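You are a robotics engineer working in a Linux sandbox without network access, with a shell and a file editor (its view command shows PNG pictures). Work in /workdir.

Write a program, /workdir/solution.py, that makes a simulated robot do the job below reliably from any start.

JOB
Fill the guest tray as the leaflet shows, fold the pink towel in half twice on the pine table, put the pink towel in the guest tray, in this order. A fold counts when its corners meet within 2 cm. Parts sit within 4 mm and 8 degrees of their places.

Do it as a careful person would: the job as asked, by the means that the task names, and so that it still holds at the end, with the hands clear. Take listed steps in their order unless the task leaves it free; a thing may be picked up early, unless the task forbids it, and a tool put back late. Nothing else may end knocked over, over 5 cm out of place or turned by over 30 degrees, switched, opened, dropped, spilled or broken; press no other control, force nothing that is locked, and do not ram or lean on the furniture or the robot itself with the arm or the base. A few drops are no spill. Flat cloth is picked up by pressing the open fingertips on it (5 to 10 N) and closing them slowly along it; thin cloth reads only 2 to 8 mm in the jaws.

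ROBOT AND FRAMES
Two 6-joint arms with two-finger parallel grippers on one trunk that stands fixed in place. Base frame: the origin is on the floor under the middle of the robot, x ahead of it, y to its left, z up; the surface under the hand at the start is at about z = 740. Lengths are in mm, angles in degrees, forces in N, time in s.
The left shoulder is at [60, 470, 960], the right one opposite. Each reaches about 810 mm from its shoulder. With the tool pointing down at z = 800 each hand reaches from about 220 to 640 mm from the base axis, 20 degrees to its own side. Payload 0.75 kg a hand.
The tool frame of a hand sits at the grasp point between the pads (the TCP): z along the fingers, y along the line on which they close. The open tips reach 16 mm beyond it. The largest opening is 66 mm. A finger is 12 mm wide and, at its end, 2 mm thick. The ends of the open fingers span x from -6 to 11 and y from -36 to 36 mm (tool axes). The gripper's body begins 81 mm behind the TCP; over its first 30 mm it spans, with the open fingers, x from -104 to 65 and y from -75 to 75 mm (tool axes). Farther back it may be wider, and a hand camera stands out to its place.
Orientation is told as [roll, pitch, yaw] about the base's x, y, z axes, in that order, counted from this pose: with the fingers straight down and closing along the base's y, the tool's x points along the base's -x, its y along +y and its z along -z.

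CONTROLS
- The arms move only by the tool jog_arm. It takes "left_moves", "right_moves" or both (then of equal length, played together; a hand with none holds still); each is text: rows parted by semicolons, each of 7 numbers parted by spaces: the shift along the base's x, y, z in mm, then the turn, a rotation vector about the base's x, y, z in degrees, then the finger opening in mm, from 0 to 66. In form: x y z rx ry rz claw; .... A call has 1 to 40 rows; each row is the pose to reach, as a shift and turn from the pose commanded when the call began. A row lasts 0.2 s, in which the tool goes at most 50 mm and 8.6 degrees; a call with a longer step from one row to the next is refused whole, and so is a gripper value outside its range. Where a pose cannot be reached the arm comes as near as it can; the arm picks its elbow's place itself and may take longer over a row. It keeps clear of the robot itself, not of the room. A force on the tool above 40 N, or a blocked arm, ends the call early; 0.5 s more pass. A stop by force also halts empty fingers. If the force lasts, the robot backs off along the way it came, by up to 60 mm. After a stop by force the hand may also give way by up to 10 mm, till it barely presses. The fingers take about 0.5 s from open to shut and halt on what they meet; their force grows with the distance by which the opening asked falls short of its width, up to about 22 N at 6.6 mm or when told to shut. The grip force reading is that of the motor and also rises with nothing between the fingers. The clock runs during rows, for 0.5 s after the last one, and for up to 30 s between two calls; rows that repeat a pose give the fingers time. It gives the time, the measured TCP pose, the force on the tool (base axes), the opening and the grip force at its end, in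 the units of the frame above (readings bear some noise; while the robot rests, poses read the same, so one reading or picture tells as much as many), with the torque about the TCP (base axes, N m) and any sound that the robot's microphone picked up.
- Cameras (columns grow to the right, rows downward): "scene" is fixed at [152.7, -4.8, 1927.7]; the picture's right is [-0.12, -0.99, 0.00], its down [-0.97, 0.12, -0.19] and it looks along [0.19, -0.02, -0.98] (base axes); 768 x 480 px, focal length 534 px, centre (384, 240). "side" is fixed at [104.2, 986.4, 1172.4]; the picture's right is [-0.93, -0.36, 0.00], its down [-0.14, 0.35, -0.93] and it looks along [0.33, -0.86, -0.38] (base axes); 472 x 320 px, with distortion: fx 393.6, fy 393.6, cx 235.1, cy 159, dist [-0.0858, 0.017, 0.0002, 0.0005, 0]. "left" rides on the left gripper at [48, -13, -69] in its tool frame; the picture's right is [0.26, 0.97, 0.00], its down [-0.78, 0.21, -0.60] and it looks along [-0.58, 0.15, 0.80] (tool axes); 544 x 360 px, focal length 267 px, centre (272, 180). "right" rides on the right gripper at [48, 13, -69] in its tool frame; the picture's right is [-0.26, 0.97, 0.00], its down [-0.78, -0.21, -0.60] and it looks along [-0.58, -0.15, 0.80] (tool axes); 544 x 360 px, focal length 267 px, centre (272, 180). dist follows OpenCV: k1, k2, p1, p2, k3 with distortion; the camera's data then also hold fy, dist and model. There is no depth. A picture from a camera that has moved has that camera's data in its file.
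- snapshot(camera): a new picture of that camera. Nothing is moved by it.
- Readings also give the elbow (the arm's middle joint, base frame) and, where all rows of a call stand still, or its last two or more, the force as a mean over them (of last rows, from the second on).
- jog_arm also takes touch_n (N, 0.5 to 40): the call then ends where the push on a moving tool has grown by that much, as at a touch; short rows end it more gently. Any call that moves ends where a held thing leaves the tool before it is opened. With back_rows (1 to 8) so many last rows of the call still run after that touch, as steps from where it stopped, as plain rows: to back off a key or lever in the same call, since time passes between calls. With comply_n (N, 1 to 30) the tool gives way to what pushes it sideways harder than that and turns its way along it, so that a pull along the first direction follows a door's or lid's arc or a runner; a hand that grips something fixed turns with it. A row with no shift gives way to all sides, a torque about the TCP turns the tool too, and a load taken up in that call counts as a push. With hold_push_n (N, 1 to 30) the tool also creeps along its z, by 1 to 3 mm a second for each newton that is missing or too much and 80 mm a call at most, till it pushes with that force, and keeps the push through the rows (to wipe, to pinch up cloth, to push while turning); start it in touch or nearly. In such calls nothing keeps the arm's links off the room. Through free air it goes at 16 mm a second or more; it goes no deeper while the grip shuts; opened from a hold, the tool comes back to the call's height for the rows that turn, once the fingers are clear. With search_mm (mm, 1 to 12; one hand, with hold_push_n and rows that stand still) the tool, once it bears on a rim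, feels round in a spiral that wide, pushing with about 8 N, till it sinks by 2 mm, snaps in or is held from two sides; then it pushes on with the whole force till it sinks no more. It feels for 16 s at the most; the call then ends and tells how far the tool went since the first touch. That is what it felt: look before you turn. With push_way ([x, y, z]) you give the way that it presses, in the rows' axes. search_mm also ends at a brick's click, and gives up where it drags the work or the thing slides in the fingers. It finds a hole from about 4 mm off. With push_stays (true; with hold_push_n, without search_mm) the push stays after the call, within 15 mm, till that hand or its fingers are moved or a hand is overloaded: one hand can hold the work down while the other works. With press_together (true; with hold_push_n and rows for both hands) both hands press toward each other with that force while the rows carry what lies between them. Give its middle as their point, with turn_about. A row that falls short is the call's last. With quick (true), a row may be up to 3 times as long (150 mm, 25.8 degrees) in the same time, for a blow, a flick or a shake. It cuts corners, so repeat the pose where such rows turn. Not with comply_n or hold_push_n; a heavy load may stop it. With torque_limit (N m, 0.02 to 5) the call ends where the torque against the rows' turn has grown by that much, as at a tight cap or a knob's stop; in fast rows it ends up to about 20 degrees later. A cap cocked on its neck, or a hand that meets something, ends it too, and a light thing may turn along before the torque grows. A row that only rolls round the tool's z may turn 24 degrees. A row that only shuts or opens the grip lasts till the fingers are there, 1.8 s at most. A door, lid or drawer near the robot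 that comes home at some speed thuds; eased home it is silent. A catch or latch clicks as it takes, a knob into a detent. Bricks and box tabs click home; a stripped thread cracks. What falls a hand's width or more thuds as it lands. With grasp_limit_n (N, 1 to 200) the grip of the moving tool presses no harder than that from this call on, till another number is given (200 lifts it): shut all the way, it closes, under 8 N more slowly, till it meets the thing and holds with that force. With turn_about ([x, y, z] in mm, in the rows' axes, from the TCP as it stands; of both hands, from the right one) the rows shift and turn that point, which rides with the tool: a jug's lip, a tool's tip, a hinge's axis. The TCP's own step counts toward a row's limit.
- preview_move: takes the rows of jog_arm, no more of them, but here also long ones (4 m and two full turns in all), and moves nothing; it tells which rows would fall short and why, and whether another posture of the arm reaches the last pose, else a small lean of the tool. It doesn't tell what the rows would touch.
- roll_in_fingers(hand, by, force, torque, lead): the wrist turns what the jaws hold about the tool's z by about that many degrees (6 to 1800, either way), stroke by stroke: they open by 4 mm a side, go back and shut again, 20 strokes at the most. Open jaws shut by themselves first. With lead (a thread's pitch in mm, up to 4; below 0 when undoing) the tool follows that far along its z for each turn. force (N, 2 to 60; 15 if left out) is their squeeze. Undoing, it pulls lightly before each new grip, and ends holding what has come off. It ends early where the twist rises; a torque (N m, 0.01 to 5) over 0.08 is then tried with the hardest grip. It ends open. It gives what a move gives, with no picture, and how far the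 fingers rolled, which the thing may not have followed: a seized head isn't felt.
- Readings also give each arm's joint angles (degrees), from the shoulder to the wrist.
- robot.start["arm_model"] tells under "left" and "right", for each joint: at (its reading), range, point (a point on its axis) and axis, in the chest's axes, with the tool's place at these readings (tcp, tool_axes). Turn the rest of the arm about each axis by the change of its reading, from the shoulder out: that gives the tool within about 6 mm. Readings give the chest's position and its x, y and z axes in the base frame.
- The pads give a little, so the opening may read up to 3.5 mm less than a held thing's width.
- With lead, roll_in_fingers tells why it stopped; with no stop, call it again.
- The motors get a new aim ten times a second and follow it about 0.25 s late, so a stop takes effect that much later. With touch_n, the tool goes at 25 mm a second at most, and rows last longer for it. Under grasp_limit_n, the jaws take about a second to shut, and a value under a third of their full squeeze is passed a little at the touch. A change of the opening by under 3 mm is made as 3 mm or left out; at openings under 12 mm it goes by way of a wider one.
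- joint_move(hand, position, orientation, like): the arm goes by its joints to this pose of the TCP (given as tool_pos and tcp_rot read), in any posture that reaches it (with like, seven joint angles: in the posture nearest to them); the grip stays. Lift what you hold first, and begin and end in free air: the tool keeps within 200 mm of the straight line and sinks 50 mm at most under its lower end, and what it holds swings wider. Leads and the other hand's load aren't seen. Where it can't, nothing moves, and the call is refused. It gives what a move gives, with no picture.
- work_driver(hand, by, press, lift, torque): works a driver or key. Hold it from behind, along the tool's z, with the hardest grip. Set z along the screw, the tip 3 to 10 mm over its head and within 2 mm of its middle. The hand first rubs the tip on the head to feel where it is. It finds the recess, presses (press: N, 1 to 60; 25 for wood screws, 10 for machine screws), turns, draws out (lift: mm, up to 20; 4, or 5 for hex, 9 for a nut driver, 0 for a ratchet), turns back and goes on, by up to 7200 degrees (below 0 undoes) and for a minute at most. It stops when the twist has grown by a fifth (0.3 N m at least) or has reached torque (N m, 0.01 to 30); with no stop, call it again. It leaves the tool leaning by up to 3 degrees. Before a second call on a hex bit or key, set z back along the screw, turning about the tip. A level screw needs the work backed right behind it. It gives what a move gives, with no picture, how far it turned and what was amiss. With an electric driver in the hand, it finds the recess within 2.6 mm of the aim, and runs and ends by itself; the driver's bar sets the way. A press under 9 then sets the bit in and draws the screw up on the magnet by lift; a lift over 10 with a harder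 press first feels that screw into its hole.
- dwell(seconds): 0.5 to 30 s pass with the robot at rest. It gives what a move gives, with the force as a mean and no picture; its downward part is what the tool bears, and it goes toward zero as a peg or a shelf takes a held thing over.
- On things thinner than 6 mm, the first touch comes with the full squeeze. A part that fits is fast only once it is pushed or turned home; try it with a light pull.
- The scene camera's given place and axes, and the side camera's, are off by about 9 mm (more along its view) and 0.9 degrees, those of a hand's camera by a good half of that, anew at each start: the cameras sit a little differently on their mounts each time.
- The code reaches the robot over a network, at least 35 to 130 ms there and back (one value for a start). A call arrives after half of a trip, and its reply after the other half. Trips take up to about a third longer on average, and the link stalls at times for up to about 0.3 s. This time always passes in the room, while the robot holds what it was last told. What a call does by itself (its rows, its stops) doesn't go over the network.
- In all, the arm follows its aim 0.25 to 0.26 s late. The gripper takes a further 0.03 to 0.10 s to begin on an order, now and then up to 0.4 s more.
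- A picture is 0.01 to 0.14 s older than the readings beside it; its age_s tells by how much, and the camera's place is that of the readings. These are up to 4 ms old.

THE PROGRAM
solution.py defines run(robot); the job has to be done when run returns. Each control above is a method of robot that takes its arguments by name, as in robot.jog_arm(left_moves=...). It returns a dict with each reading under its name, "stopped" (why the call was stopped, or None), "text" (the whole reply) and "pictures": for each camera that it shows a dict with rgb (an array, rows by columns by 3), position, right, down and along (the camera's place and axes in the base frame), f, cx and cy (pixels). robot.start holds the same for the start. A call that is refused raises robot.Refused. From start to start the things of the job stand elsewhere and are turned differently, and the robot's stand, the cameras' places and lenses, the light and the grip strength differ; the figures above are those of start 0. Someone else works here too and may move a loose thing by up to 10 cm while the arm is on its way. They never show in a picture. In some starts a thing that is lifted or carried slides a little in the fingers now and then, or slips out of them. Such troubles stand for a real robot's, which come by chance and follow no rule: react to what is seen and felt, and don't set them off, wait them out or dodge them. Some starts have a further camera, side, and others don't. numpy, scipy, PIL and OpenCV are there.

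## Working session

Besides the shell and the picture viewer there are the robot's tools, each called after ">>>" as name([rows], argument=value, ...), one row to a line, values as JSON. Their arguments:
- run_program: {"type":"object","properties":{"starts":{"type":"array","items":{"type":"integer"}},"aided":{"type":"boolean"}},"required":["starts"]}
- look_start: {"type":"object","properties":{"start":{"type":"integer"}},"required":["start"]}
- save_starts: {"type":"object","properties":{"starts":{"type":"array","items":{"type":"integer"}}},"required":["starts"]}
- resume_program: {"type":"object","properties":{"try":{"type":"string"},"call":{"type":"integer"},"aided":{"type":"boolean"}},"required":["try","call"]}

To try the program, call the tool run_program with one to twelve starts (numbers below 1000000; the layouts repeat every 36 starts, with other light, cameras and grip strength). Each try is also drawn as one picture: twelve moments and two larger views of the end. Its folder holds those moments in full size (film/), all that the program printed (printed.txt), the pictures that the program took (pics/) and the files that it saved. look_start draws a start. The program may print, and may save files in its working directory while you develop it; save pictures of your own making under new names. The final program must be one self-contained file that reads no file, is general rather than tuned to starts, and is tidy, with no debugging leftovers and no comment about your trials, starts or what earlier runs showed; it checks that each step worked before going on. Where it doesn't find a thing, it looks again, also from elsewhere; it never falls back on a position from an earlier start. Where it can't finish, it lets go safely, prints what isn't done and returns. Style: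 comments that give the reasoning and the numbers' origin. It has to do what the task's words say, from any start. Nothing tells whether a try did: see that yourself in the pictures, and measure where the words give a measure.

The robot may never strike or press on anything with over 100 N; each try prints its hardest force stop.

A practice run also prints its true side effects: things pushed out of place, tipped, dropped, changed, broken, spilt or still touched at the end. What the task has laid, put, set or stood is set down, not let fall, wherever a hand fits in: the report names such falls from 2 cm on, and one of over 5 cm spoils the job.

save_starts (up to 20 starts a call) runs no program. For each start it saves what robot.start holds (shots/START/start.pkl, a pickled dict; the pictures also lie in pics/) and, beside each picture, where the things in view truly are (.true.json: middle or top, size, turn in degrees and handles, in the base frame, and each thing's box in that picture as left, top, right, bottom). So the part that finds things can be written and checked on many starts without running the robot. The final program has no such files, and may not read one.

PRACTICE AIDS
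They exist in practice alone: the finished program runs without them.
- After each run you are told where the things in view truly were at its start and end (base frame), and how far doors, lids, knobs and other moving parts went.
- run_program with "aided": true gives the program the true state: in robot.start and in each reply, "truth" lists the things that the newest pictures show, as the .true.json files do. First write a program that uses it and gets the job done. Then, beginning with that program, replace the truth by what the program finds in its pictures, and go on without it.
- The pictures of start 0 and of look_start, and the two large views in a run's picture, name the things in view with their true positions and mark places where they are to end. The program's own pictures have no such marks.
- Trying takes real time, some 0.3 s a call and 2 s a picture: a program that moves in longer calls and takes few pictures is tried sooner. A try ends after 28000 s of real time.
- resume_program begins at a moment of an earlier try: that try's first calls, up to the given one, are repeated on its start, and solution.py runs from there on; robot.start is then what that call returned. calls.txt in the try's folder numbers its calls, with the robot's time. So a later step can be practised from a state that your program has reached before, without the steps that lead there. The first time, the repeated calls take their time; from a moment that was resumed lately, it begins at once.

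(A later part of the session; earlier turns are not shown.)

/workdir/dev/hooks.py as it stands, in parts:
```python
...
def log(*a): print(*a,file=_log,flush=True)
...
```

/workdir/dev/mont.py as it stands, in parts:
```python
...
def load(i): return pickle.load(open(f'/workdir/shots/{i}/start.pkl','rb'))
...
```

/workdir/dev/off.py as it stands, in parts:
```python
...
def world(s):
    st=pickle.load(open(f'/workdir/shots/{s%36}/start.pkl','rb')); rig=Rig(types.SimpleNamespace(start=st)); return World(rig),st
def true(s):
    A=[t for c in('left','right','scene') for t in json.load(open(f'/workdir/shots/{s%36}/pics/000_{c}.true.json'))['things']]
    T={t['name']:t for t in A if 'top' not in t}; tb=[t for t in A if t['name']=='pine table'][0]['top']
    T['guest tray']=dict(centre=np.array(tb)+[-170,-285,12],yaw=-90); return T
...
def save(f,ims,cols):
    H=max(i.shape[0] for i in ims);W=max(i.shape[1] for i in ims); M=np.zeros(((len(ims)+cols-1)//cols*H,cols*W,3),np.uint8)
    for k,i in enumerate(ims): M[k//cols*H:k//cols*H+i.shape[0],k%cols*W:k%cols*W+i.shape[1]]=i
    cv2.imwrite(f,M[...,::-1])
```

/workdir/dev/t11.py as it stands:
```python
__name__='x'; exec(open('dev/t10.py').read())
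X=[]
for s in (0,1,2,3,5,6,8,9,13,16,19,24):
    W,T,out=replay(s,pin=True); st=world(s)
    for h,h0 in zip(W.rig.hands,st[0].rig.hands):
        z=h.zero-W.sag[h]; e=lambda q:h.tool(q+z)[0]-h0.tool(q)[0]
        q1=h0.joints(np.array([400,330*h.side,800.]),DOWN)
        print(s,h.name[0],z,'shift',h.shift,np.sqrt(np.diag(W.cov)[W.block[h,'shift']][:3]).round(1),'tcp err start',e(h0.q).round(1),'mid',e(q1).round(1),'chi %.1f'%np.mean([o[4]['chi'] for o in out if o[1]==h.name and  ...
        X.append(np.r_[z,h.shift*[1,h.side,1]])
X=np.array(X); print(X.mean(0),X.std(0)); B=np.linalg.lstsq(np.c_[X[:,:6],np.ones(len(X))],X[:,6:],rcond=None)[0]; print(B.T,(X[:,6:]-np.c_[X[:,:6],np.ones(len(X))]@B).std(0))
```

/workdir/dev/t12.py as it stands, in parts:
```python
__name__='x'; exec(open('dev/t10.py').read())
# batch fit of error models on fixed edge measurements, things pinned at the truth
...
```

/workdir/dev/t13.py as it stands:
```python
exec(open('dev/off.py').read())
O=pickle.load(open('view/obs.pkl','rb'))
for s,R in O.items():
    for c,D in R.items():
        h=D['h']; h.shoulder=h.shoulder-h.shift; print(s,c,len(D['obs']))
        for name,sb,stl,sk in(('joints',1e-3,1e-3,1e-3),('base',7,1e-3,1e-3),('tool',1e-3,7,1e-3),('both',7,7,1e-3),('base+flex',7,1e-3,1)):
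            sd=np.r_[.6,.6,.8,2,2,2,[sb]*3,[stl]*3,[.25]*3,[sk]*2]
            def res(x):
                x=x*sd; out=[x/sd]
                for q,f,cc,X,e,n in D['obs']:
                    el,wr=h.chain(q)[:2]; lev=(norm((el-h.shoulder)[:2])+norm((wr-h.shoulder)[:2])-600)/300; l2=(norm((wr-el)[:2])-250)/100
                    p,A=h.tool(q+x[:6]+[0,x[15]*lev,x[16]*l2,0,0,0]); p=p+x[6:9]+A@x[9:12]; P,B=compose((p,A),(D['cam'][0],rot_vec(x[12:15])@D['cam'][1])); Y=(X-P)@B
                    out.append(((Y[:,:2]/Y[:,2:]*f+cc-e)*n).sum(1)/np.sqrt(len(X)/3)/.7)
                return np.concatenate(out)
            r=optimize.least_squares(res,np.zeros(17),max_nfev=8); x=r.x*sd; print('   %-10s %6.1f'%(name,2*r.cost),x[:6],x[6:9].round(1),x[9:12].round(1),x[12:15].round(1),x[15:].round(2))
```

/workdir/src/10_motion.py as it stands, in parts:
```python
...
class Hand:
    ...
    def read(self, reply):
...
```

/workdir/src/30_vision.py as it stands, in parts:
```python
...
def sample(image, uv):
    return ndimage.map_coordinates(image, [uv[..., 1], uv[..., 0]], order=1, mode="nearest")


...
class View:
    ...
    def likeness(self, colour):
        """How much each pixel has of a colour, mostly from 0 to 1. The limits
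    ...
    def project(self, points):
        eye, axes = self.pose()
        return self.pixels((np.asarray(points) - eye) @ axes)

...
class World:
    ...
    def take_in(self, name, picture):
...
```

```bash
cd /workdir && sed -i "s/^__name__='x'; exec(open('dev\/t10.py').read())/exec(open('dev\/t10.py').read().split('if __name__')[0])/" dev/t12.py dev/t11.py && python3 dev/t12.py && python3 dev/t13.py
```

```text
0 left 77
   joints     2047.7 [ 0.83  0.98 -0.87 -3.21  1.41  0.52] [ 0. -0.  0.] [-0.  0. -0.] [0.1 0.  0.5] [-0. -0.]
   base        213.0 [ 0.9   0.38  0.18 -3.18  1.22  0.26] [ 6.3 -2.4  2. ] [ 0. -0. -0.] [0.  0.1 0.2] [ 0. -0.]
   tool       1954.7 [ 0.81  0.96 -0.77 -3.2   1.29  0.  ] [ 0. -0. -0.] [-1.1 -0.4 -1.5] [0.1 0.2 0. ] [-0. -0.]
   both        198.1 [ 0.91  0.4   0.15 -3.18  1.25  0.07] [ 6.4 -2.3  1.7] [ 0.4 -0.5 -0.4] [-0.  0. -0.] [ 0. -0.]
   base+flex   195.5 [ 0.91  0.25  0.21 -3.19  1.31  0.28] [ 6.5 -2.5  1. ] [ 0. -0. -0.] [0.  0.1 0.2] [ 0.1  -0.09]
0 right 50
   joints      301.3 [ 1.56 -0.39  0.13 -3.6  -0.6   2.83] [-0. -0.  0.] [ 0.  0. -0.] [ 0.  -0.1 -0.1] [ 0. -0.]
   base        205.3 [ 1.16  0.51 -0.11 -3.67 -1.02  2.46] [-3.1  2.   4.8] [0. 0. 0.] [-0.  -0.1 -0.1] [-0. -0.]
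   tool        281.8 [ 1.56 -0.07 -0.   -3.61 -0.62  2.71] [-0. -0.  0.] [ 0.3  1.3 -1.6] [ 0.2 -0.1  0. ] [ 0. -0.]
   both        199.3 [ 1.18  0.49 -0.04 -3.67 -1.08  2.34] [-2.8  1.8  5.6] [0.3 0.8 1. ] [ 0.1 -0.2  0. ] [-0. -0.]
   base+flex   187.3 [ 1.09  0.41 -0.26 -3.66 -0.75  2.44] [-3.5  2.1  3.4] [0. 0. 0.] [-0.  -0.1 -0.1] [-0.04 -0.36]
6 left 49
   joints      353.7 [-1.8   0.09 -0.19  4.4   0.39 -3.7 ] [-0.  0. -0.] [ 0. -0.  0.] [ 0.   0.  -0.3] [0. 0.]
   base        164.7 [-1.39 -0.25 -0.31  4.44  0.45 -3.06] [-1.   3.8 -3.2] [ 0. -0. -0.] [0.  0.1 0.1] [-0. -0.]
   tool        313.5 [-1.83  0.29 -0.39  4.42  0.51 -3.43] [-0.  0.  0.] [1.7 0.  0.4] [-0.  -0.3  0.1] [ 0. -0.]
   both        152.2 [-1.43 -0.06 -0.43  4.47  0.53 -3.15] [-0.8  3.8 -3.1] [ 0.9 -0.5 -0.3] [-0.  -0.1  0. ] [-0. -0.]
   base+flex   160.0 [-1.41 -0.11 -0.41  4.45  0.43 -3.07] [-1.4  3.7 -2.4] [ 0. -0.  0.] [0.  0.1 0.1] [-0.1   0.05]
6 right 11
   joints       40.1 [ 0.9  -0.64  0.34 -2.25 -0.53 -0.93] [-0.  0.  0.] [-0.  0. -0.] [ 0.  -0.2 -0.1] [ 0. -0.]
   base         24.4 [ 0.29 -0.46  0.82 -2.25 -1.08 -1.64] [-1.4  4.2  5.1] [-0.  0. -0.] [ 0.  -0.1 -0. ] [ 0. -0.]
   tool         28.4 [ 0.72 -0.65  0.46 -2.12 -0.61 -1.2 ] [-0.  0.  0.] [-1.8  1.6 -2.5] [ 0.1  0.1 -0. ] [ 0. -0.]
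   both         23.6 [ 0.31 -0.48  0.71 -2.21 -0.97 -1.62] [-1.6  3.6  3.6] [-0.7  0.3 -1.1] [ 0.1 -0.  -0. ] [ 0. -0.]
   base+flex    22.1 [ 0.2  -0.25  0.75 -2.22 -0.92 -1.71] [-1.8  4.2  4.9] [-0.  0. -0.] [ 0.  -0.1 -0.1] [ 0.12 -0.48]
9 left 53
   joints      126.9 [-0.49 -0.09  0.1   1.12  0.2   0.46] [ 0.  0. -0.] [0. 0. 0.] [-0.   0.1 -0.3] [ 0. -0.]
   base        115.4 [-0.33 -0.13  0.07  1.14  0.23  0.76] [ 0.6  1.3 -0.4] [ 0. -0. -0.] [-0.   0.1 -0.1] [ 0. -0.]
   tool        101.8 [-0.48 -0.01 -0.03  1.09  0.28  0.76] [ 0.  0. -0.] [1.2 0.1 0.4] [-0.1 -0.1 -0. ] [-0. -0.]
   both         93.8 [-0.33 -0.04  0.03  1.11  0.27  0.86] [1.  0.9 0.1] [ 1.1 -0.2  0.5] [-0.1 -0.1 -0. ] [-0. -0.]
   base+flex   110.5 [-0.32 -0.13  0.09  1.12  0.25  0.78] [ 0.7  1.2 -0.5] [ 0. -0.  0.] [-0.   0.1 -0.1] [ 0.07 -0.1 ]
9 right 8
   joints       41.8 [ 1.06 -0.71 -0.08 -1.79  1.47 -3.32] [0. 0. 0.] [-0.  0. -0.] [-0.1 -0.1 -0.1] [-0. -0.]
   base         35.3 [ 0.83 -0.35  0.29 -1.74  1.13 -3.62] [2.1 2.  5.4] [ 0.  0. -0.] [-0.2  0.  -0.1] [-0. -0.]
   tool         24.6 [ 1.18  0.31 -0.59 -1.82  1.56 -3.2 ] [ 0.  0. -0.] [-0.3  1.5 -5.8] [ 0.  -0.  -0.1] [-0. -0.]
   both         21.1 [ 0.59  0.4  -0.4  -1.79  1.52 -3.84] [1.4 4.5 1.7] [ 0.6  0.8 -6.1] [ 0.  -0.  -0.1] [ 0. -0.]
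   base+flex    24.6 [ 0.4   0.4  -0.47 -1.74  1.45 -4.03] [-2.   4.4  6.5] [-0.  0. -0.] [-0.1  0.  -0.1] [-0.2  -0.67]
13 left 19
   joints      149.0 [ 0.23 -0.65  0.44 -0.56 -1.74 -1.69] [-0.  0.  0.] [ 0. -0.  0.] [ 0.3  0.6 -0.1] [0. 0.]
   base         20.0 [ 0.56  0.01 -0.08 -1.05 -2.37 -1.08] [-8.7  1.9 -0.8] [ 0. -0. -0.] [ 0.1  0.  -0. ] [-0. -0.]
   tool        122.6 [ 0.35 -0.92  0.65 -0.69 -1.86 -1.41] [-0.  0.  0.] [ 2.8 -1.1  2.4] [0.  0.1 0. ] [0. 0.]
   both         18.9 [ 0.5   0.09 -0.16 -1.07 -2.31 -1.07] [-9.   1.3 -1.5] [ 0.3 -0.2 -1. ] [ 0.1 -0.   0. ] [-0. -0.]
   base+flex    18.5 [ 0.56  0.26 -0.44 -1.07 -2.31 -1.03] [-10.1   2.2  -0.5] [ 0. -0. -0.] [ 0.1 -0.1  0. ] [-0.17  0.1 ]
13 right 9
   joints       76.3 [-1.1  -1.03  0.6   2.18 -1.63  4.04] [-0. -0.  0.] [ 0.  0. -0.] [-0.3  0.6 -0. ] [0. 0.]
   base         22.5 [-0.44 -0.11 -0.22  1.66 -2.01  4.8 ] [-8.7 -1.5 -0.5] [ 0.  0. -0.] [-0.1  0.1  0.1] [ 0. -0.]
   tool         64.0 [-0.96 -0.47  0.21  2.11 -1.54  4.11] [-0. -0.  0.] [ 1.8  3.1 -1.9] [0.2 0.4 0.1] [0. 0.]
   both         21.1 [-0.47  0.04 -0.21  1.62 -2.05  4.74] [-8.1 -0.6  0.8] [1.2 0.6 0.2] [ 0.  -0.   0.1] [ 0. -0.]
   base+flex    21.3 [-0.49 -0.02 -0.2   1.65 -1.94  4.76] [-9.  -1.3 -0.7] [ 0.  0. -0.] [-0.1  0.1  0.1] [ 0.12 -0.3 ]
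24 left 20
   joints      161.7 [-0.95 -0.48  0.34  2.45 -1.26 -3.11] [-0.  0.  0.] [0. 0. 0.] [-0.   0.4 -0.3] [0. 0.]
   base         23.9 [-0.53 -0.06 -0.44  2.13 -1.37 -2.35] [-6.9  2.3 -2.2] [ 0. -0.  0.] [-0.   0.   0.1] [ 0. -0.]
   tool         88.1 [-0.84  0.03 -0.17  2.38 -0.99 -2.8 ] [-0.  0.  0.] [4.7 1.9 1.4] [ 0.2 -0.5  0. ] [0. 0.]
   both         23.6 [-0.48 -0.02 -0.44  2.14 -1.36 -2.32] [-6.6  2.7 -1.9] [ 0.4 -0.2  0.1] [-0. -0.  0.] [ 0. -0.]
   base+flex    22.8 [-0.53 -0.16 -0.31  2.14 -1.37 -2.35] [-6.4  2.3 -2.4] [ 0. -0.  0.] [-0.   0.1  0.1] [ 0.09 -0.09]
24 right 12
   joints       75.2 [ 0.17 -1.24  0.88 -0.1  -1.89  1.39] [-0. -0.  0.] [ 0.  0. -0.] [-0.2  0.5  0. ] [0. 0.]
   base         16.9 [ 0.32 -0.1   0.01 -0.52 -2.14  1.65] [-8.1 -0.8  0.9] [0. 0. 0.] [-0.   0.1  0. ] [0. 0.]
   tool         66.3 [ 0.36 -0.85  0.57 -0.24 -1.79  1.58] [-0. -0.  0.] [ 2.   0.9 -0.3] [-0.1  0.3  0. ] [0. 0.]
   both         15.9 [ 0.4  -0.06  0.04 -0.56 -2.17  1.71] [-7.7 -0.7  2. ] [0.8 0.3 0.9] [0. 0. 0.] [ 0. -0.]
   base+flex    16.2 [ 0.32 -0.1   0.11 -0.52 -2.16  1.66] [-7.7 -0.6  1. ] [ 0.  0. -0.] [-0.   0.1  0. ] [0.11 0.01]
1 left 17
   joints       62.2 [ 1.95  0.56 -0.69 -4.86  0.2   0.04] [-0. -0. -0.] [ 0. -0.  0.] [0.1 0.1 0.1] [0. 0.]
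   base         30.6 [ 0.77  0.51 -0.9  -4.77  0.43 -1.24] [-3.8 -7.1 -2.4] [0. 0. 0.] [-0.1  0.1 -0. ] [0. 0.]
   tool         54.1 [ 1.91  0.34 -0.63 -4.84  0.25 -0.05] [-0. -0. -0.] [ 0.3 -1.2  1.7] [-0.   0.1  0. ] [-0. -0.]
   both         28.4 [ 0.67  0.49 -0.69 -4.81  0.25 -1.3 ] [-3.9 -8.6  0.1] [0.7 0.9 1.4] [0.  0.1 0. ] [-0.  0.]
   base+flex    29.6 [ 0.82  0.38 -0.73 -4.8   0.31 -1.18] [-3.4 -7.4 -2.1] [0. 0. 0.] [-0.1  0.1 -0. ] [0.   0.15]
1 right 7
   joints       14.5 [-0.59 -0.05 -0.07  1.75  1.18 -0.06] [ 0. -0. -0.] [ 0. -0.  0.] [-0.  -0.1  0. ] [-0. -0.]
   base          9.6 [-0.24 -0.23 -0.02  1.86  1.35  0.27] [ 2.4 -3.2 -0.8] [0. 0. 0.] [-0.1  0.  -0. ] [ 0. -0.]
   tool         13.0 [-0.5  -0.07 -0.1   1.68  1.19  0.04] [ 0. -0. -0.] [ 0.9 -0.4  0.7] [-0.  -0.2  0. ] [-0. -0.]
   both          8.3 [-0.23 -0.17  0.06  1.85  1.28  0.24] [ 3.3 -3.1  0.8] [0.9 0.8 1. ] [ 0.  -0.1  0. ] [ 0. -0.]
   base+flex     9.3 [-0.29 -0.17 -0.03  1.86  1.39  0.23] [ 2.2 -3.  -0.8] [0. 0. 0.] [-0.1  0.  -0. ] [ 0.05 -0.15]
```

```bash
cd /workdir && cat > dev/t14.py <<'E'
exec(open('dev/off.py').read())
ims=[]
for s in (5,9,16,0,6,13):
    W,st=world(s); d=pickle.load(open(f'runs/010_start{s}/log.pkl','rb'))[0]; v=W.take_in('scene',d['pic']); T=true(s)
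    u=np.int32(v.project(T['guest shampoo']['centre'])); sl=(slice(u[1]-25,u[1]+25),slice(u[0]-25,u[0]+25))
    ims+= [cv2.resize(x,(250,250),interpolation=cv2.INTER_NEAREST) for x in (v.rgb[sl],np.uint8(np.dstack([v.likeness('orange')[sl],v.likeness('yellow')[sl],v.likeness('robot')[sl]])*255))]
save('view/a.png',ims,6)
A=[];B=[]
for s in range(36):
    W,st=world(s); v=W.take_in('scene',st['pictures']['scene']); T=true(s); c=np.array(T['guest tray']['centre'])
    X=c+np.stack(np.meshgrid(np.arange(-100,100,4),np.arange(-20,110,4),[0]),-1).reshape(-1,3); uv=v.project(X); f=lambda uv:np.stack([sample(m,uv) for m in(v.red,v.blue,v.light)],1)
    a=f(uv); a=a[a[:,0]>0]
    X=np.array(T['pink towel']['centre'])+np.stack(np.meshgrid(np.arange(-50,50,3),np.arange(-50,50,3),[15]),-1).reshape(-1,3); b=f(v.project(X)); b=b[(b[:,0]>0.03)&(b[:,1]>.2)]
    if len(a)>50 and len(b)>50:
        g=lambda x:x[:,2]+x[:,1]*2+x[:,0]*1
        print(s,'tray',np.median(a,0),np.percentile(a[:,2],99).round(2),np.percentile(g(a),[50,99]),'towel',np.median(b,0),np.percentile(g(b),[1,10,50]))
E
python3 dev/t14.py
```

```text
0 tray [ 0.11  0.2  -0.57] -0.42 [-0.06  0.04] towel [0.23 0.46 0.17] [0.09 0.94 1.33]
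1 tray [ 0.1   0.21 -0.67] -0.49 [-0.14 -0.04] towel [ 0.23  0.45 -0.01] [-0.23  0.43  1.16]
2 tray [ 0.1   0.2  -0.61] -0.44 [-0.1   0.04] towel [0.23 0.47 0.08] [0.45 1.05 1.26]
3 tray [ 0.09  0.18 -0.58] -0.43 [-0.12 -0.  ] towel [0.26 0.48 0.09] [0.55 0.92 1.33]
4 tray [ 0.07  0.23 -0.46] -0.36 [0.08 0.15] towel [0.25 0.44 0.1 ] [-0.35  0.29  1.23]
5 tray [ 0.11  0.17 -0.59] -0.45 [-0.12  0.  ] towel [0.26 0.48 0.  ] [0.63 0.87 1.22]
6 tray [ 0.04  0.27 -0.47] -0.36 [0.12 0.23] towel [0.27 0.44 0.09] [0.32 0.95 1.21]
7 tray [ 0.14  0.17 -0.66] -0.48 [-0.17 -0.03] towel [0.23 0.47 0.13] [-0.08  0.82  1.31]
8 tray [ 0.08  0.21 -0.47] -0.34 [0.03 0.17] towel [0.24 0.48 0.14] [0.44 0.88 1.34]
9 tray [ 0.12  0.18 -0.59] -0.42 [-0.12  0.  ] towel [ 0.24  0.44 -0.  ] [0.52 0.94 1.11]
10 tray [ 0.09  0.2  -0.56] -0.44 [-0.06  0.03] towel [0.25 0.45 0.09] [0.77 1.11 1.24]
11 tray [ 0.12  0.22 -0.5 ] -0.39 [0.06 0.16] towel [0.22 0.46 0.14] [0.   1.1  1.27]
12 tray [ 0.11  0.17 -0.51] -0.37 [-0.06  0.05] towel [0.24 0.47 0.14] [0.48 1.04 1.34]
13 tray [ 0.03  0.27 -0.56] -0.37 [-0.06  0.18] towel [ 0.27  0.42 -0.04] [0.02 0.79 1.04]
14 tray [ 0.11  0.19 -0.61] -0.45 [-0.12 -0.01] towel [0.25 0.47 0.09] [0.87 1.05 1.29]
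15 tray [ 0.11  0.22 -0.56] -0.4 [-0.02  0.11] towel [0.23 0.43 0.1 ] [0.08 0.85 1.19]
16 tray [ 0.1   0.18 -0.57] -0.36 [-0.1   0.12] towel [0.26 0.46 0.01] [0.61 0.84 1.17]
17 tray [ 0.1   0.19 -0.6 ] -0.45 [-0.11  0.  ] towel [0.25 0.47 0.07] [0.73 1.02 1.27]
18 tray [ 0.14  0.19 -0.84] -0.56 [-0.32 -0.08] towel [0.21 0.47 0.05] [0.18 0.94 1.19]
19 tray [ 0.14  0.17 -0.6 ] -0.42 [-0.1   0.03] towel [0.22 0.48 0.08] [-0.24  0.78  1.27]
20 tray [ 0.06  0.25 -0.55] -0.39 [0.01 0.1 ] towel [ 0.23  0.44 -0.03] [-0.3   0.45  1.09]
21 tray [ 0.13  0.17 -0.52] -0.41 [-0.05  0.06] towel [0.22 0.46 0.08] [0.23 1.01 1.23]
22 tray [ 0.15  0.15 -0.67] -0.46 [-0.2  -0.06] towel [0.23 0.47 0.07] [0.89 1.05 1.22]
23 tray [ 0.07  0.22 -0.52] -0.42 [-0.    0.09] towel [0.26 0.41 0.07] [0.53 0.94 1.17]
24 tray [ 0.07  0.21 -0.82] -0.49 [-0.32 -0.  ] towel [0.25 0.48 0.05] [0.86 1.08 1.26]
25 tray [ 0.09  0.21 -0.66] -0.48 [-0.15 -0.04] towel [0.26 0.47 0.09] [0.65 0.9  1.29]
26 tray [ 0.1   0.22 -0.64] -0.46 [-0.12  0.01] towel [0.25 0.48 0.1 ] [0.2  1.01 1.3 ]
27 tray [ 0.11  0.19 -0.54] -0.41 [-0.04  0.06] towel [0.24 0.45 0.08] [0.14 0.9  1.24]
28 tray [ 0.05  0.27 -0.74] -0.55 [-0.15 -0.01] towel [0.2  0.45 0.05] [0.78 0.99 1.14]
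29 tray [ 0.09  0.23 -0.84] -0.64 [-0.31 -0.12] towel [0.25 0.49 0.06] [0.84 1.04 1.29]
30 tray [ 0.05  0.26 -0.56] -0.36 [0.03 0.19] towel [0.25 0.45 0.05] [0.05 0.92 1.19]
31 tray [ 0.07  0.22 -0.52] -0.32 [0.   0.21] towel [0.25 0.49 0.07] [0.48 0.97 1.3 ]
32 tray [ 0.11  0.19 -0.71] -0.46 [-0.2  -0.04] towel [0.25 0.49 0.12] [-0.17  0.82  1.35]
33 tray [ 0.11  0.17 -0.7 ] -0.49 [-0.26 -0.06] towel [0.27 0.47 0.04] [0.7  1.06 1.26]
34 tray [ 0.13  0.19 -0.7 ] -0.51 [-0.2  -0.01] towel [0.24 0.48 0.03] [-0.56  0.28  1.22]
35 tray [ 0.13  0.15 -0.64] -0.45 [-0.19  0.  ] towel [ 0.25  0.48 -0.09] [-0.13  0.55  1.14]
```

View /workdir/view/a.png

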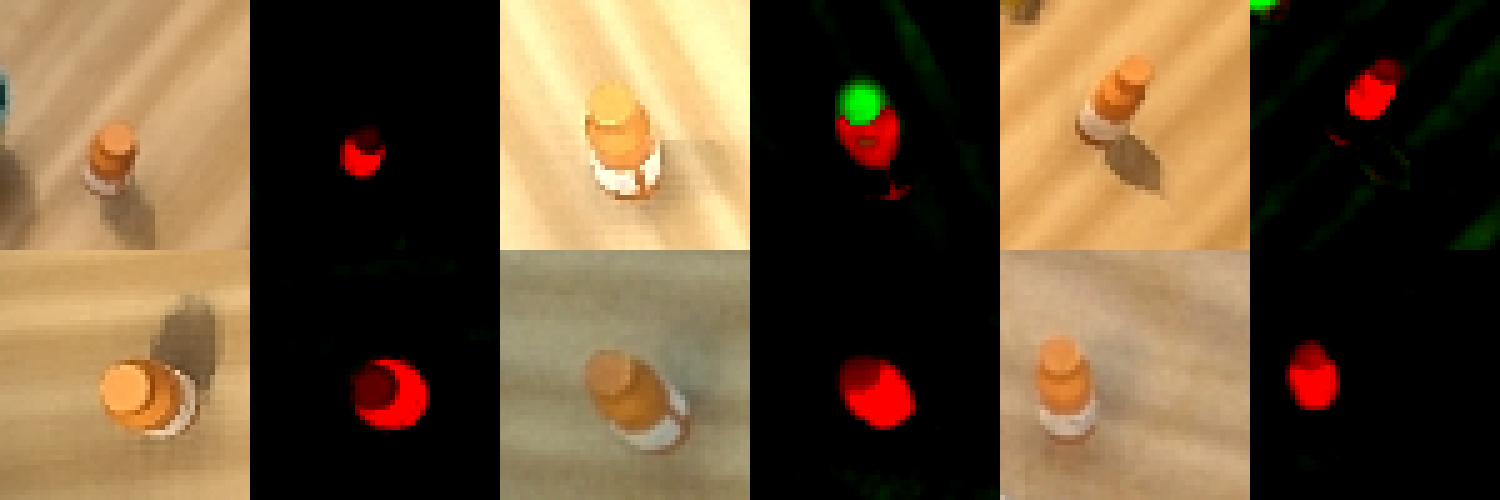

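```bash
cd /workdir && ls -la . src dev && cat src/10_motion.py
```

```text
.:
total 92
drwxr-xr-x 10 agent agent  4096 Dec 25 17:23 .
drwxr-xr-x 22 root  root   4096 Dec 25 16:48 ..
drwxr-xr-x  2 agent agent  4096 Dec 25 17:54 __pycache__
drwxr-xr-x  2 agent agent  4096 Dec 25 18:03 dev
drwxr-xr-x  2 agent agent  4096 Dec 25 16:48 pics
drwxr-xr-x 28 agent agent  4096 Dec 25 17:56 runs
drwxr-xr-x 38 agent agent  4096 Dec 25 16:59 shots
-rw-r--r--  1 agent agent 47067 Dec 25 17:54 solution.py
drwxr-xr-x  2 agent agent  4096 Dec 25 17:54 src
drwxr-xr-x  3 agent agent  4096 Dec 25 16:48 start0
drwxr-xr-x  2 agent agent  4096 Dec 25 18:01 view

dev:
total 124
drwxr-xr-x  2 agent agent 4096 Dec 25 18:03 .
drwxr-xr-x 10 agent agent 4096 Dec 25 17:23 ..
-rw-r--r--  1 agent agent 3421 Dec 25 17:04 base.py
-rwxr-xr-x  1 agent agent  208 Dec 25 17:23 build.sh
-rw-r--r--  1 agent agent 1141 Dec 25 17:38 col.py
-rw-r--r--  1 agent agent 1373 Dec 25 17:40 col2.py
-rw-r--r--  1 agent agent 2393 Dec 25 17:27 exp1.py
-rw-r--r--  1 agent agent 1422 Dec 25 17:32 exp2.py
-rw-r--r--  1 agent agent  392 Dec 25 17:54 exp3.py
-rw-r--r--  1 agent agent 1513 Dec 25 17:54 hooks.py
-rw-r--r--  1 agent agent  988 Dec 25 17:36 leaf.py
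-rw-r--r--  1 agent agent  426 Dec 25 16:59 mont.py
-rw-r--r--  1 agent agent  426 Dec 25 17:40 mv.py
-rw-r--r--  1 agent agent 1255 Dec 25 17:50 off.py
-rw-r--r--  1 agent agent 1714 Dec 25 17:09 t1.py
-rw-r--r--  1 agent agent 1506 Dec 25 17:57 t10.py
-rw-r--r--  1 agent agent  773 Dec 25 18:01 t11.py
-rw-r--r--  1 agent agent 1363 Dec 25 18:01 t12.py
-rw-r--r--  1 agent agent 1136 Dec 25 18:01 t13.py
-rw-r--r--  1 agent agent 1269 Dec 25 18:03 t14.py
-rw-r--r--  1 agent agent 2274 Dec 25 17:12 t2.py
-rw-r--r--  1 agent agent  834 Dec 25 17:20 t3.py
-rw-r--r--  1 agent agent  567 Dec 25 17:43 t4.py
-rw-r--r--  1 agent agent  593 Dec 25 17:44 t5.py
-rw-r--r--  1 agent agent  827 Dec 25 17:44 t6.py
-rw-r--r--  1 agent agent 1979 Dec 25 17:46 t7.py
-rw-r--r--  1 agent agent  553 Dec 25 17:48 t8.py
-rw-r--r--  1 agent agent  898 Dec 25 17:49 t9.py
-rw-r--r--  1 agent agent  616 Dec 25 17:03 tile.py
-rw-r--r--  1 agent agent 5502 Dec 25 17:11 vis.py

src:
total 60
drwxr-xr-x  2 agent agent  4096 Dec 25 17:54 .
drwxr-xr-x 10 agent agent  4096 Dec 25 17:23 ..
-rw-r--r--  1 agent agent 13722 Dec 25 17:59 10_motion.py
-rw-r--r--  1 agent agent  3094 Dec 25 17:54 20_shapes.py
-rw-r--r--  1 agent agent 21843 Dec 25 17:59 30_vision.py
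-rw-r--r--  1 agent agent  7259 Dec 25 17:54 40_table.py
import copy
import itertools

import cv2
import numpy as np
from scipy import ndimage, optimize
from scipy.spatial import ConvexHull
from scipy.spatial.transform import Rotation

TABLE_Z = 740.0
UP = np.array([0.0, 0.0, 1.0])


class Failed(Exception):
    """A step that did not work out; the message says which."""


# --------------------------------------------------------------------------
# Geometry and kinematics
# --------------------------------------------------------------------------

DOWN = np.diag([-1.0, 1.0, -1.0])    # tool axes at roll = pitch = yaw = 0
# Link sizes, read off robot.start["arm_model"].
UPPER_ARM = np.array([60.0, 0.0, 300.0])
FOREARM = 300.0
WRIST_TO_TCP = 199.7
TIP = 16.0                           # the fingertips reach this far past the TCP
OPEN = 66.0


def unit(v):
    v = np.asarray(v, float)
    return v / (np.linalg.norm(v, axis=-1, keepdims=True) + 1e-12)


def norm(v):
    return float(np.linalg.norm(v))


def wrap(angle, period=360.0):
    return (angle + period / 2) % period - period / 2


def heading(v):
    return float(np.degrees(np.arctan2(v[1], v[0])))


def toward(angle):
    a = np.radians(angle)
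    return np.array([np.cos(a), np.sin(a), 0.0])


def at_height(p, z):
    return np.array([p[0], p[1], z], float)


def rot_z(angle):
    c, s = np.cos(np.radians(angle)), np.sin(np.radians(angle))
    return np.array([[c, -s, 0], [s, c, 0], [0, 0, 1]])


def rot_y(angle):
    c, s = np.cos(np.radians(angle)), np.sin(np.radians(angle))
    return np.array([[c, 0, s], [0, 1, 0], [-s, 0, c]])


def rot_vec(v):
    return cv2.Rodrigues(np.radians(np.asarray(v, float)))[0]


def turn_between(a, b):
    """Rotation vector in degrees, base axes, that takes axes a to axes b."""
    return Rotation.from_matrix(b @ a.T).as_rotvec(degrees=True)


def tool_axes(yaw, tilt=0.0, spin=0.0):
    """Fingers lean by tilt toward the heading yaw. Without spin they close
    level, across that heading, and the hand's camera looks along it."""
    return rot_z(yaw) @ rot_y(-tilt) @ rot_z(spin) @ DOWN


class Hand:
    """One arm: its kinematics, what has been learnt about its errors, and
    its latest readings."""

    def __init__(self, name, start):
        self.name = name
        self.side = 1 if name == "left" else -1
        self.shoulder = (np.array(start["arm_model"][name]["point"][1])
                         + start["chest position"])
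        self.zero = np.zeros(6)          # true joint angles minus read ones
        self.shift = np.zeros(3)         # the shoulder's true place minus the told one
        self.lag = np.zeros(6)           # commanded joint angles minus read ones
        self.lag_bias = np.zeros((2, 6))
        self.opening = OPEN              # as commanded
        self.lag_known = False           # false once a call has been cut short
        self.read(start)

    def read(self, reply):
        axes = Rotation.from_euler("xyz", reply[self.name + "_tcp_rot"], degrees=True).as_matrix() @ DOWN
        rough = np.delete(reply[self.name + "_joint angles"], 2)
        # The tool's pose is told more finely than the joints, except with the arm straight.
        fine = self.joints(reply[self.name + "_tool_pos"] + self.shift, axes, rough)
        self.q = fine if fine is not None and np.abs(fine - rough).max() < 1 else rough
        self.width = reply[self.name + "_width"]
        self.force = np.array(reply[self.name + "_contact_force"])

    def chain(self, q):
        """Elbow, wrist, TCP and tool axes at the joint angles q."""
        axes = rot_z(-self.side * q[0]) @ rot_y(q[1])
        elbow = self.shoulder + axes @ UPPER_ARM
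        axes = axes @ rot_y(q[2])
        wrist = elbow + FOREARM * axes[:, 2]
        axes = axes @ rot_z(-self.side * q[3]) @ rot_y(q[4]) @ rot_z(-self.side * q[5])
        return elbow, wrist, wrist + WRIST_TO_TCP * axes[:, 2], axes

    def tool(self, q):
        return self.chain(q)[2:]

    def joints(self, p, axes, like=None):
        """Joint angles for a tool pose, elbow up, or None beyond the reach."""
        w = np.asarray(p) - WRIST_TO_TCP * axes[:, 2] - self.shoulder
        d, upper = norm(w), norm(UPPER_ARM)
        if not 60 < d < upper + FOREARM:
            return None
        aim = np.degrees(np.arctan2(norm(w[:2]), w[2]))
        lift = aim - np.degrees(np.arccos((upper ** 2 + d * d - FOREARM ** 2) / (2 * upper * d))
                                + np.arctan2(UPPER_ARM[0], UPPER_ARM[2]))
        fore = aim + np.degrees(np.arccos((FOREARM ** 2 + d * d - upper ** 2) / (2 * FOREARM * d)))
        m = (rot_z(heading(w)) @ rot_y(fore)).T @ axes
        roll, pitch = heading(m[:, 2]), np.degrees(np.arccos(np.clip(m[2, 2], -1, 1)))
        spin = heading(((rot_z(roll) @ rot_y(pitch)).T @ m)[:, 0])
        s = -self.side
        q = np.array([s * heading(w), lift, fore - lift, s * roll, pitch, s * spin])
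        if like is not None and abs(wrap(q[3] - like[3])) > 90:
            q[3:] = wrap(q[3] + 180), -q[4], wrap(q[5] + 180)    # the mirrored wrist
        return q

    def can_reach(self, p, axes):
        """Within the joint ranges of arm_model by a margin, and off the
        straight elbow and straight wrist, where small moves need large turns."""
        q = self.joints(p, axes)
        if q is None:
            return False
        q = q - self.zero
        return bool(-45 < q[1] < 66 and 42 < q[2] < 160 and abs(q[3]) < 100
                    and 10 < q[4] < 120 and abs(q[5]) < 168)

    def leaned(self, p, axes):
        """These tool axes, leant away from the shoulder no more than it takes
        to bring p within reach. The wrist then comes up to 200 mm nearer."""
        outward = unit(np.asarray(p) - self.shoulder)
        pivot = unit(np.cross(axes[:, 2], outward))
        for angle in np.arange(0, np.degrees(np.arccos(np.clip(axes[:, 2] @ outward, -1, 1))) + 1):
            leant = rot_vec(angle * pivot) @ axes
            q = self.joints(p, leant)
            if q is not None and q[1] - self.zero[1] < 67.5 and q[2] > 39:
                return leant
        raise Failed("the %s hand cannot reach %s" % (self.name, np.round(p)))

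    def pose(self):
        """Where the TCP truly is, and the tool's axes."""
        return self.tool(self.q + self.zero)

    @property
    def place(self):
        return self.pose()[0]

    @property
    def axes(self):
        return self.pose()[1]

    def bearing(self, p):
        return heading(np.asarray(p)[:2] - self.shoulder[:2])

    def lag_band(self, q):
        """Command minus angle at which each joint slides backward (row 0) and
        forward (row 1). Measured by stepping the joints to and fro; the
        shoulder's share grows with the lever of the arm's weight."""
        elbow, wrist = self.chain(q)[:2]
        lever = norm((elbow - self.shoulder)[:2]) + norm((wrist - self.shoulder)[:2])
        return self.lag_bias + [[-0.17, -0.5 - 0.0033 * lever, -0.6, -0.17, -0.33, -0.12],
                                [0.17, 0.3 - 0.00103 * lever, 0.18, 0.17, 0.02, 0.2]]


def blend(a, b, t):
    """The pose a fraction t of the straight way from pose a to pose b."""
    return a[0] + t * (np.asarray(b[0]) - a[0]), rot_vec(t * turn_between(a[1], b[1])) @ a[1]


def rows_needed(a, b, step, turn=7.0):
    return max(1, int(np.ceil(max(norm(np.asarray(b[0]) - a[0]) / step, norm(turn_between(a[1], b[1])) / turn))))


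class Rig:
    """Moves the hands through true poses and takes pictures."""

    def __init__(self, robot):
        self.robot = robot
        self.left, self.right = Hand("left", robot.start), Hand("right", robot.start)
        self.hands = (self.left, self.right)
        self.stopped = None

    def note(self, reply):
        for hand in self.hands:
            hand.read(reply)
        self.stopped = reply["stopped"]
        self.time = reply["time"]

    def jump(self, hand, p, axes):
        """Go by the joints to a pose in free air. Unlike the rows, this order
        is absolute, so afterwards the commanded pose is known exactly."""
        command = hand.joints(p, hand.leaned(p, axes)) - hand.zero
        p, axes = hand.tool(command)
        angles = Rotation.from_matrix(axes @ DOWN).as_euler("xyz", degrees=True)
        self.note(self.robot.joint_move(hand=hand.name, position=(p - hand.shift).tolist(),
                                        orientation=angles.tolist(), like=np.insert(command, 2, 0).tolist()))
        hand.lag, hand.lag_known = command - hand.q, not self.stopped

    def play(self, paths, free=True, trim=False, **options):
        """Run each hand through its list of poses, one pose a row; a third
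        entry in a pose sets the opening. Every joint is commanded ahead of
        its aim by the lag at which it begins to slide, since the dead band
        would otherwise cost up to 25 mm at the tool. `free` says that nothing
        is touched; `trim` that this is a small step after a free move."""
        commands, ways = {}, {}
        for hand, path in paths.items():
            q, lag, way = hand.q, hand.lag, np.zeros(6)
            commands[hand] = [(*hand.tool(q + lag), hand.opening)]
            for pose in path:
                aim = hand.joints(pose[0], hand.leaned(pose[0], pose[1]), q + hand.zero) - hand.zero
                step = aim - q
                way = np.where(np.abs(step) > 0.06, np.sign(step), way)
                q = np.where(np.abs(step) > 0.06, aim, q)
                band = hand.lag_band(q)
                if trim:
                    # A joint that rests at a lag outside its band needs at least that much.
                    band = np.array([np.minimum(band[0], hand.lag), np.maximum(band[1], hand.lag)])
                lag = np.where(way > 0, band[1], np.where(way < 0, band[0], np.clip(lag, *band)))
                opening = pose[2] if len(pose) > 2 else commands[hand][-1][2]
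                commands[hand].append((*hand.tool(q + lag), opening))
            ways[hand] = (q + lag, way, q - hand.q)
        self.send(commands, options)
        for hand, (command, way, moved) in ways.items():
            band = hand.lag_band(hand.q)
            hand.lag = command - hand.q
            if self.stopped or options.get("hold_push_n"):
                # The command was cut short; take the joints as still sliding.
                hand.lag, hand.lag_known = np.where(way > 0, band[1], band[0]), False
            elif free:
                for j in np.flatnonzero((np.abs(moved) > 1) & (way * moved > 0)):
                    k = int(way[j] > 0)
                    hand.lag_bias[k, j] += 0.2 * np.clip(hand.lag[j] - band[k, j], -0.6, 0.6)

    def send(self, commands, options):
        """Send lists of commanded poses, each beginning with the present one."""
        fine = {hand: poses[:1] for hand, poses in commands.items()}
        stretch = 3 if options.get("quick") else 1
        for k in range(1, len(next(iter(commands.values())))):
            # A row may go 50 mm and 8.6 degrees at most.
            n = max(rows_needed(c[k - 1], c[k], 49 * stretch, 8.4 * stretch) for c in commands.values())
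            for hand, c in commands.items():
                fine[hand] += [(*blend(c[k - 1], c[k], i / n), c[k][2]) for i in range(1, n + 1)]
        for first in range(0, len(next(iter(fine.values()))) - 1, 40):
            rows = {}
            for hand, poses in fine.items():
                p0, axes0, _ = poses[first]
                part = poses[first + 1:first + 41]
                rows[hand.name + "_moves"] = "; ".join(
                    " ".join("%.3f" % v for v in (*(p - p0), *turn_between(axes0, axes), opening))
                    for p, axes, opening in part)
                hand.opening = part[-1][2]
            self.note(self.robot.jog_arm(**rows, **options))
            if self.stopped:
                return

    def move(self, goals, step=35.0, free=True, **options):
        """Move in straight lines through each hand's list of poses, the hands
        in step, by about `step` mm a row, easing into the last pose."""
        paths = {hand: [] for hand in goals}
        last = {hand: hand.pose() for hand in goals}
        legs = len(next(iter(goals.values())))
        for k in range(legs):
            n = max(rows_needed(last[hand], poses[k], step) for hand, poses in goals.items())
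            parts = np.arange(1, n + 1) / n
            if k == legs - 1 and max(norm(poses[k][0] - last[hand][0]) for hand, poses in goals.items()) > 12 * n:
                parts = np.insert(parts, n - 1, 1 - 0.3 / n)
            for hand, poses in goals.items():
                paths[hand] += [blend(last[hand], poses[k], t) + tuple(poses[k][2:]) for t in parts]
                last[hand] = poses[k]
        self.play(paths, free, **options)

    def settle(self, goals, within=1.0, tries=3):
        """Step each hand onto its pose until it is no further off than `within`."""
        for _ in range(tries):
            off = {hand: [pose] for hand, pose in goals.items() if norm(hand.place - pose[0]) > within}
            if not off:
                return
            self.move(off, 20, trim=True)

    def grip(self, openings, rows=3, **options):
        """Change the openings evenly over some rows; the arms keep their push."""
        commands = {}
        for hand, opening in openings.items():
            pose = hand.tool(hand.q + hand.lag)
            first = hand.width if opening > hand.opening else hand.opening
            commands[hand] = [(*pose, w) for w in np.linspace(np.clip(first, 0, OPEN), opening, rows + 1)]
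        command = {hand: hand.q + hand.lag for hand in openings}
        self.send(commands, options)
        for hand in openings:
            hand.lag = command[hand] - hand.q
```

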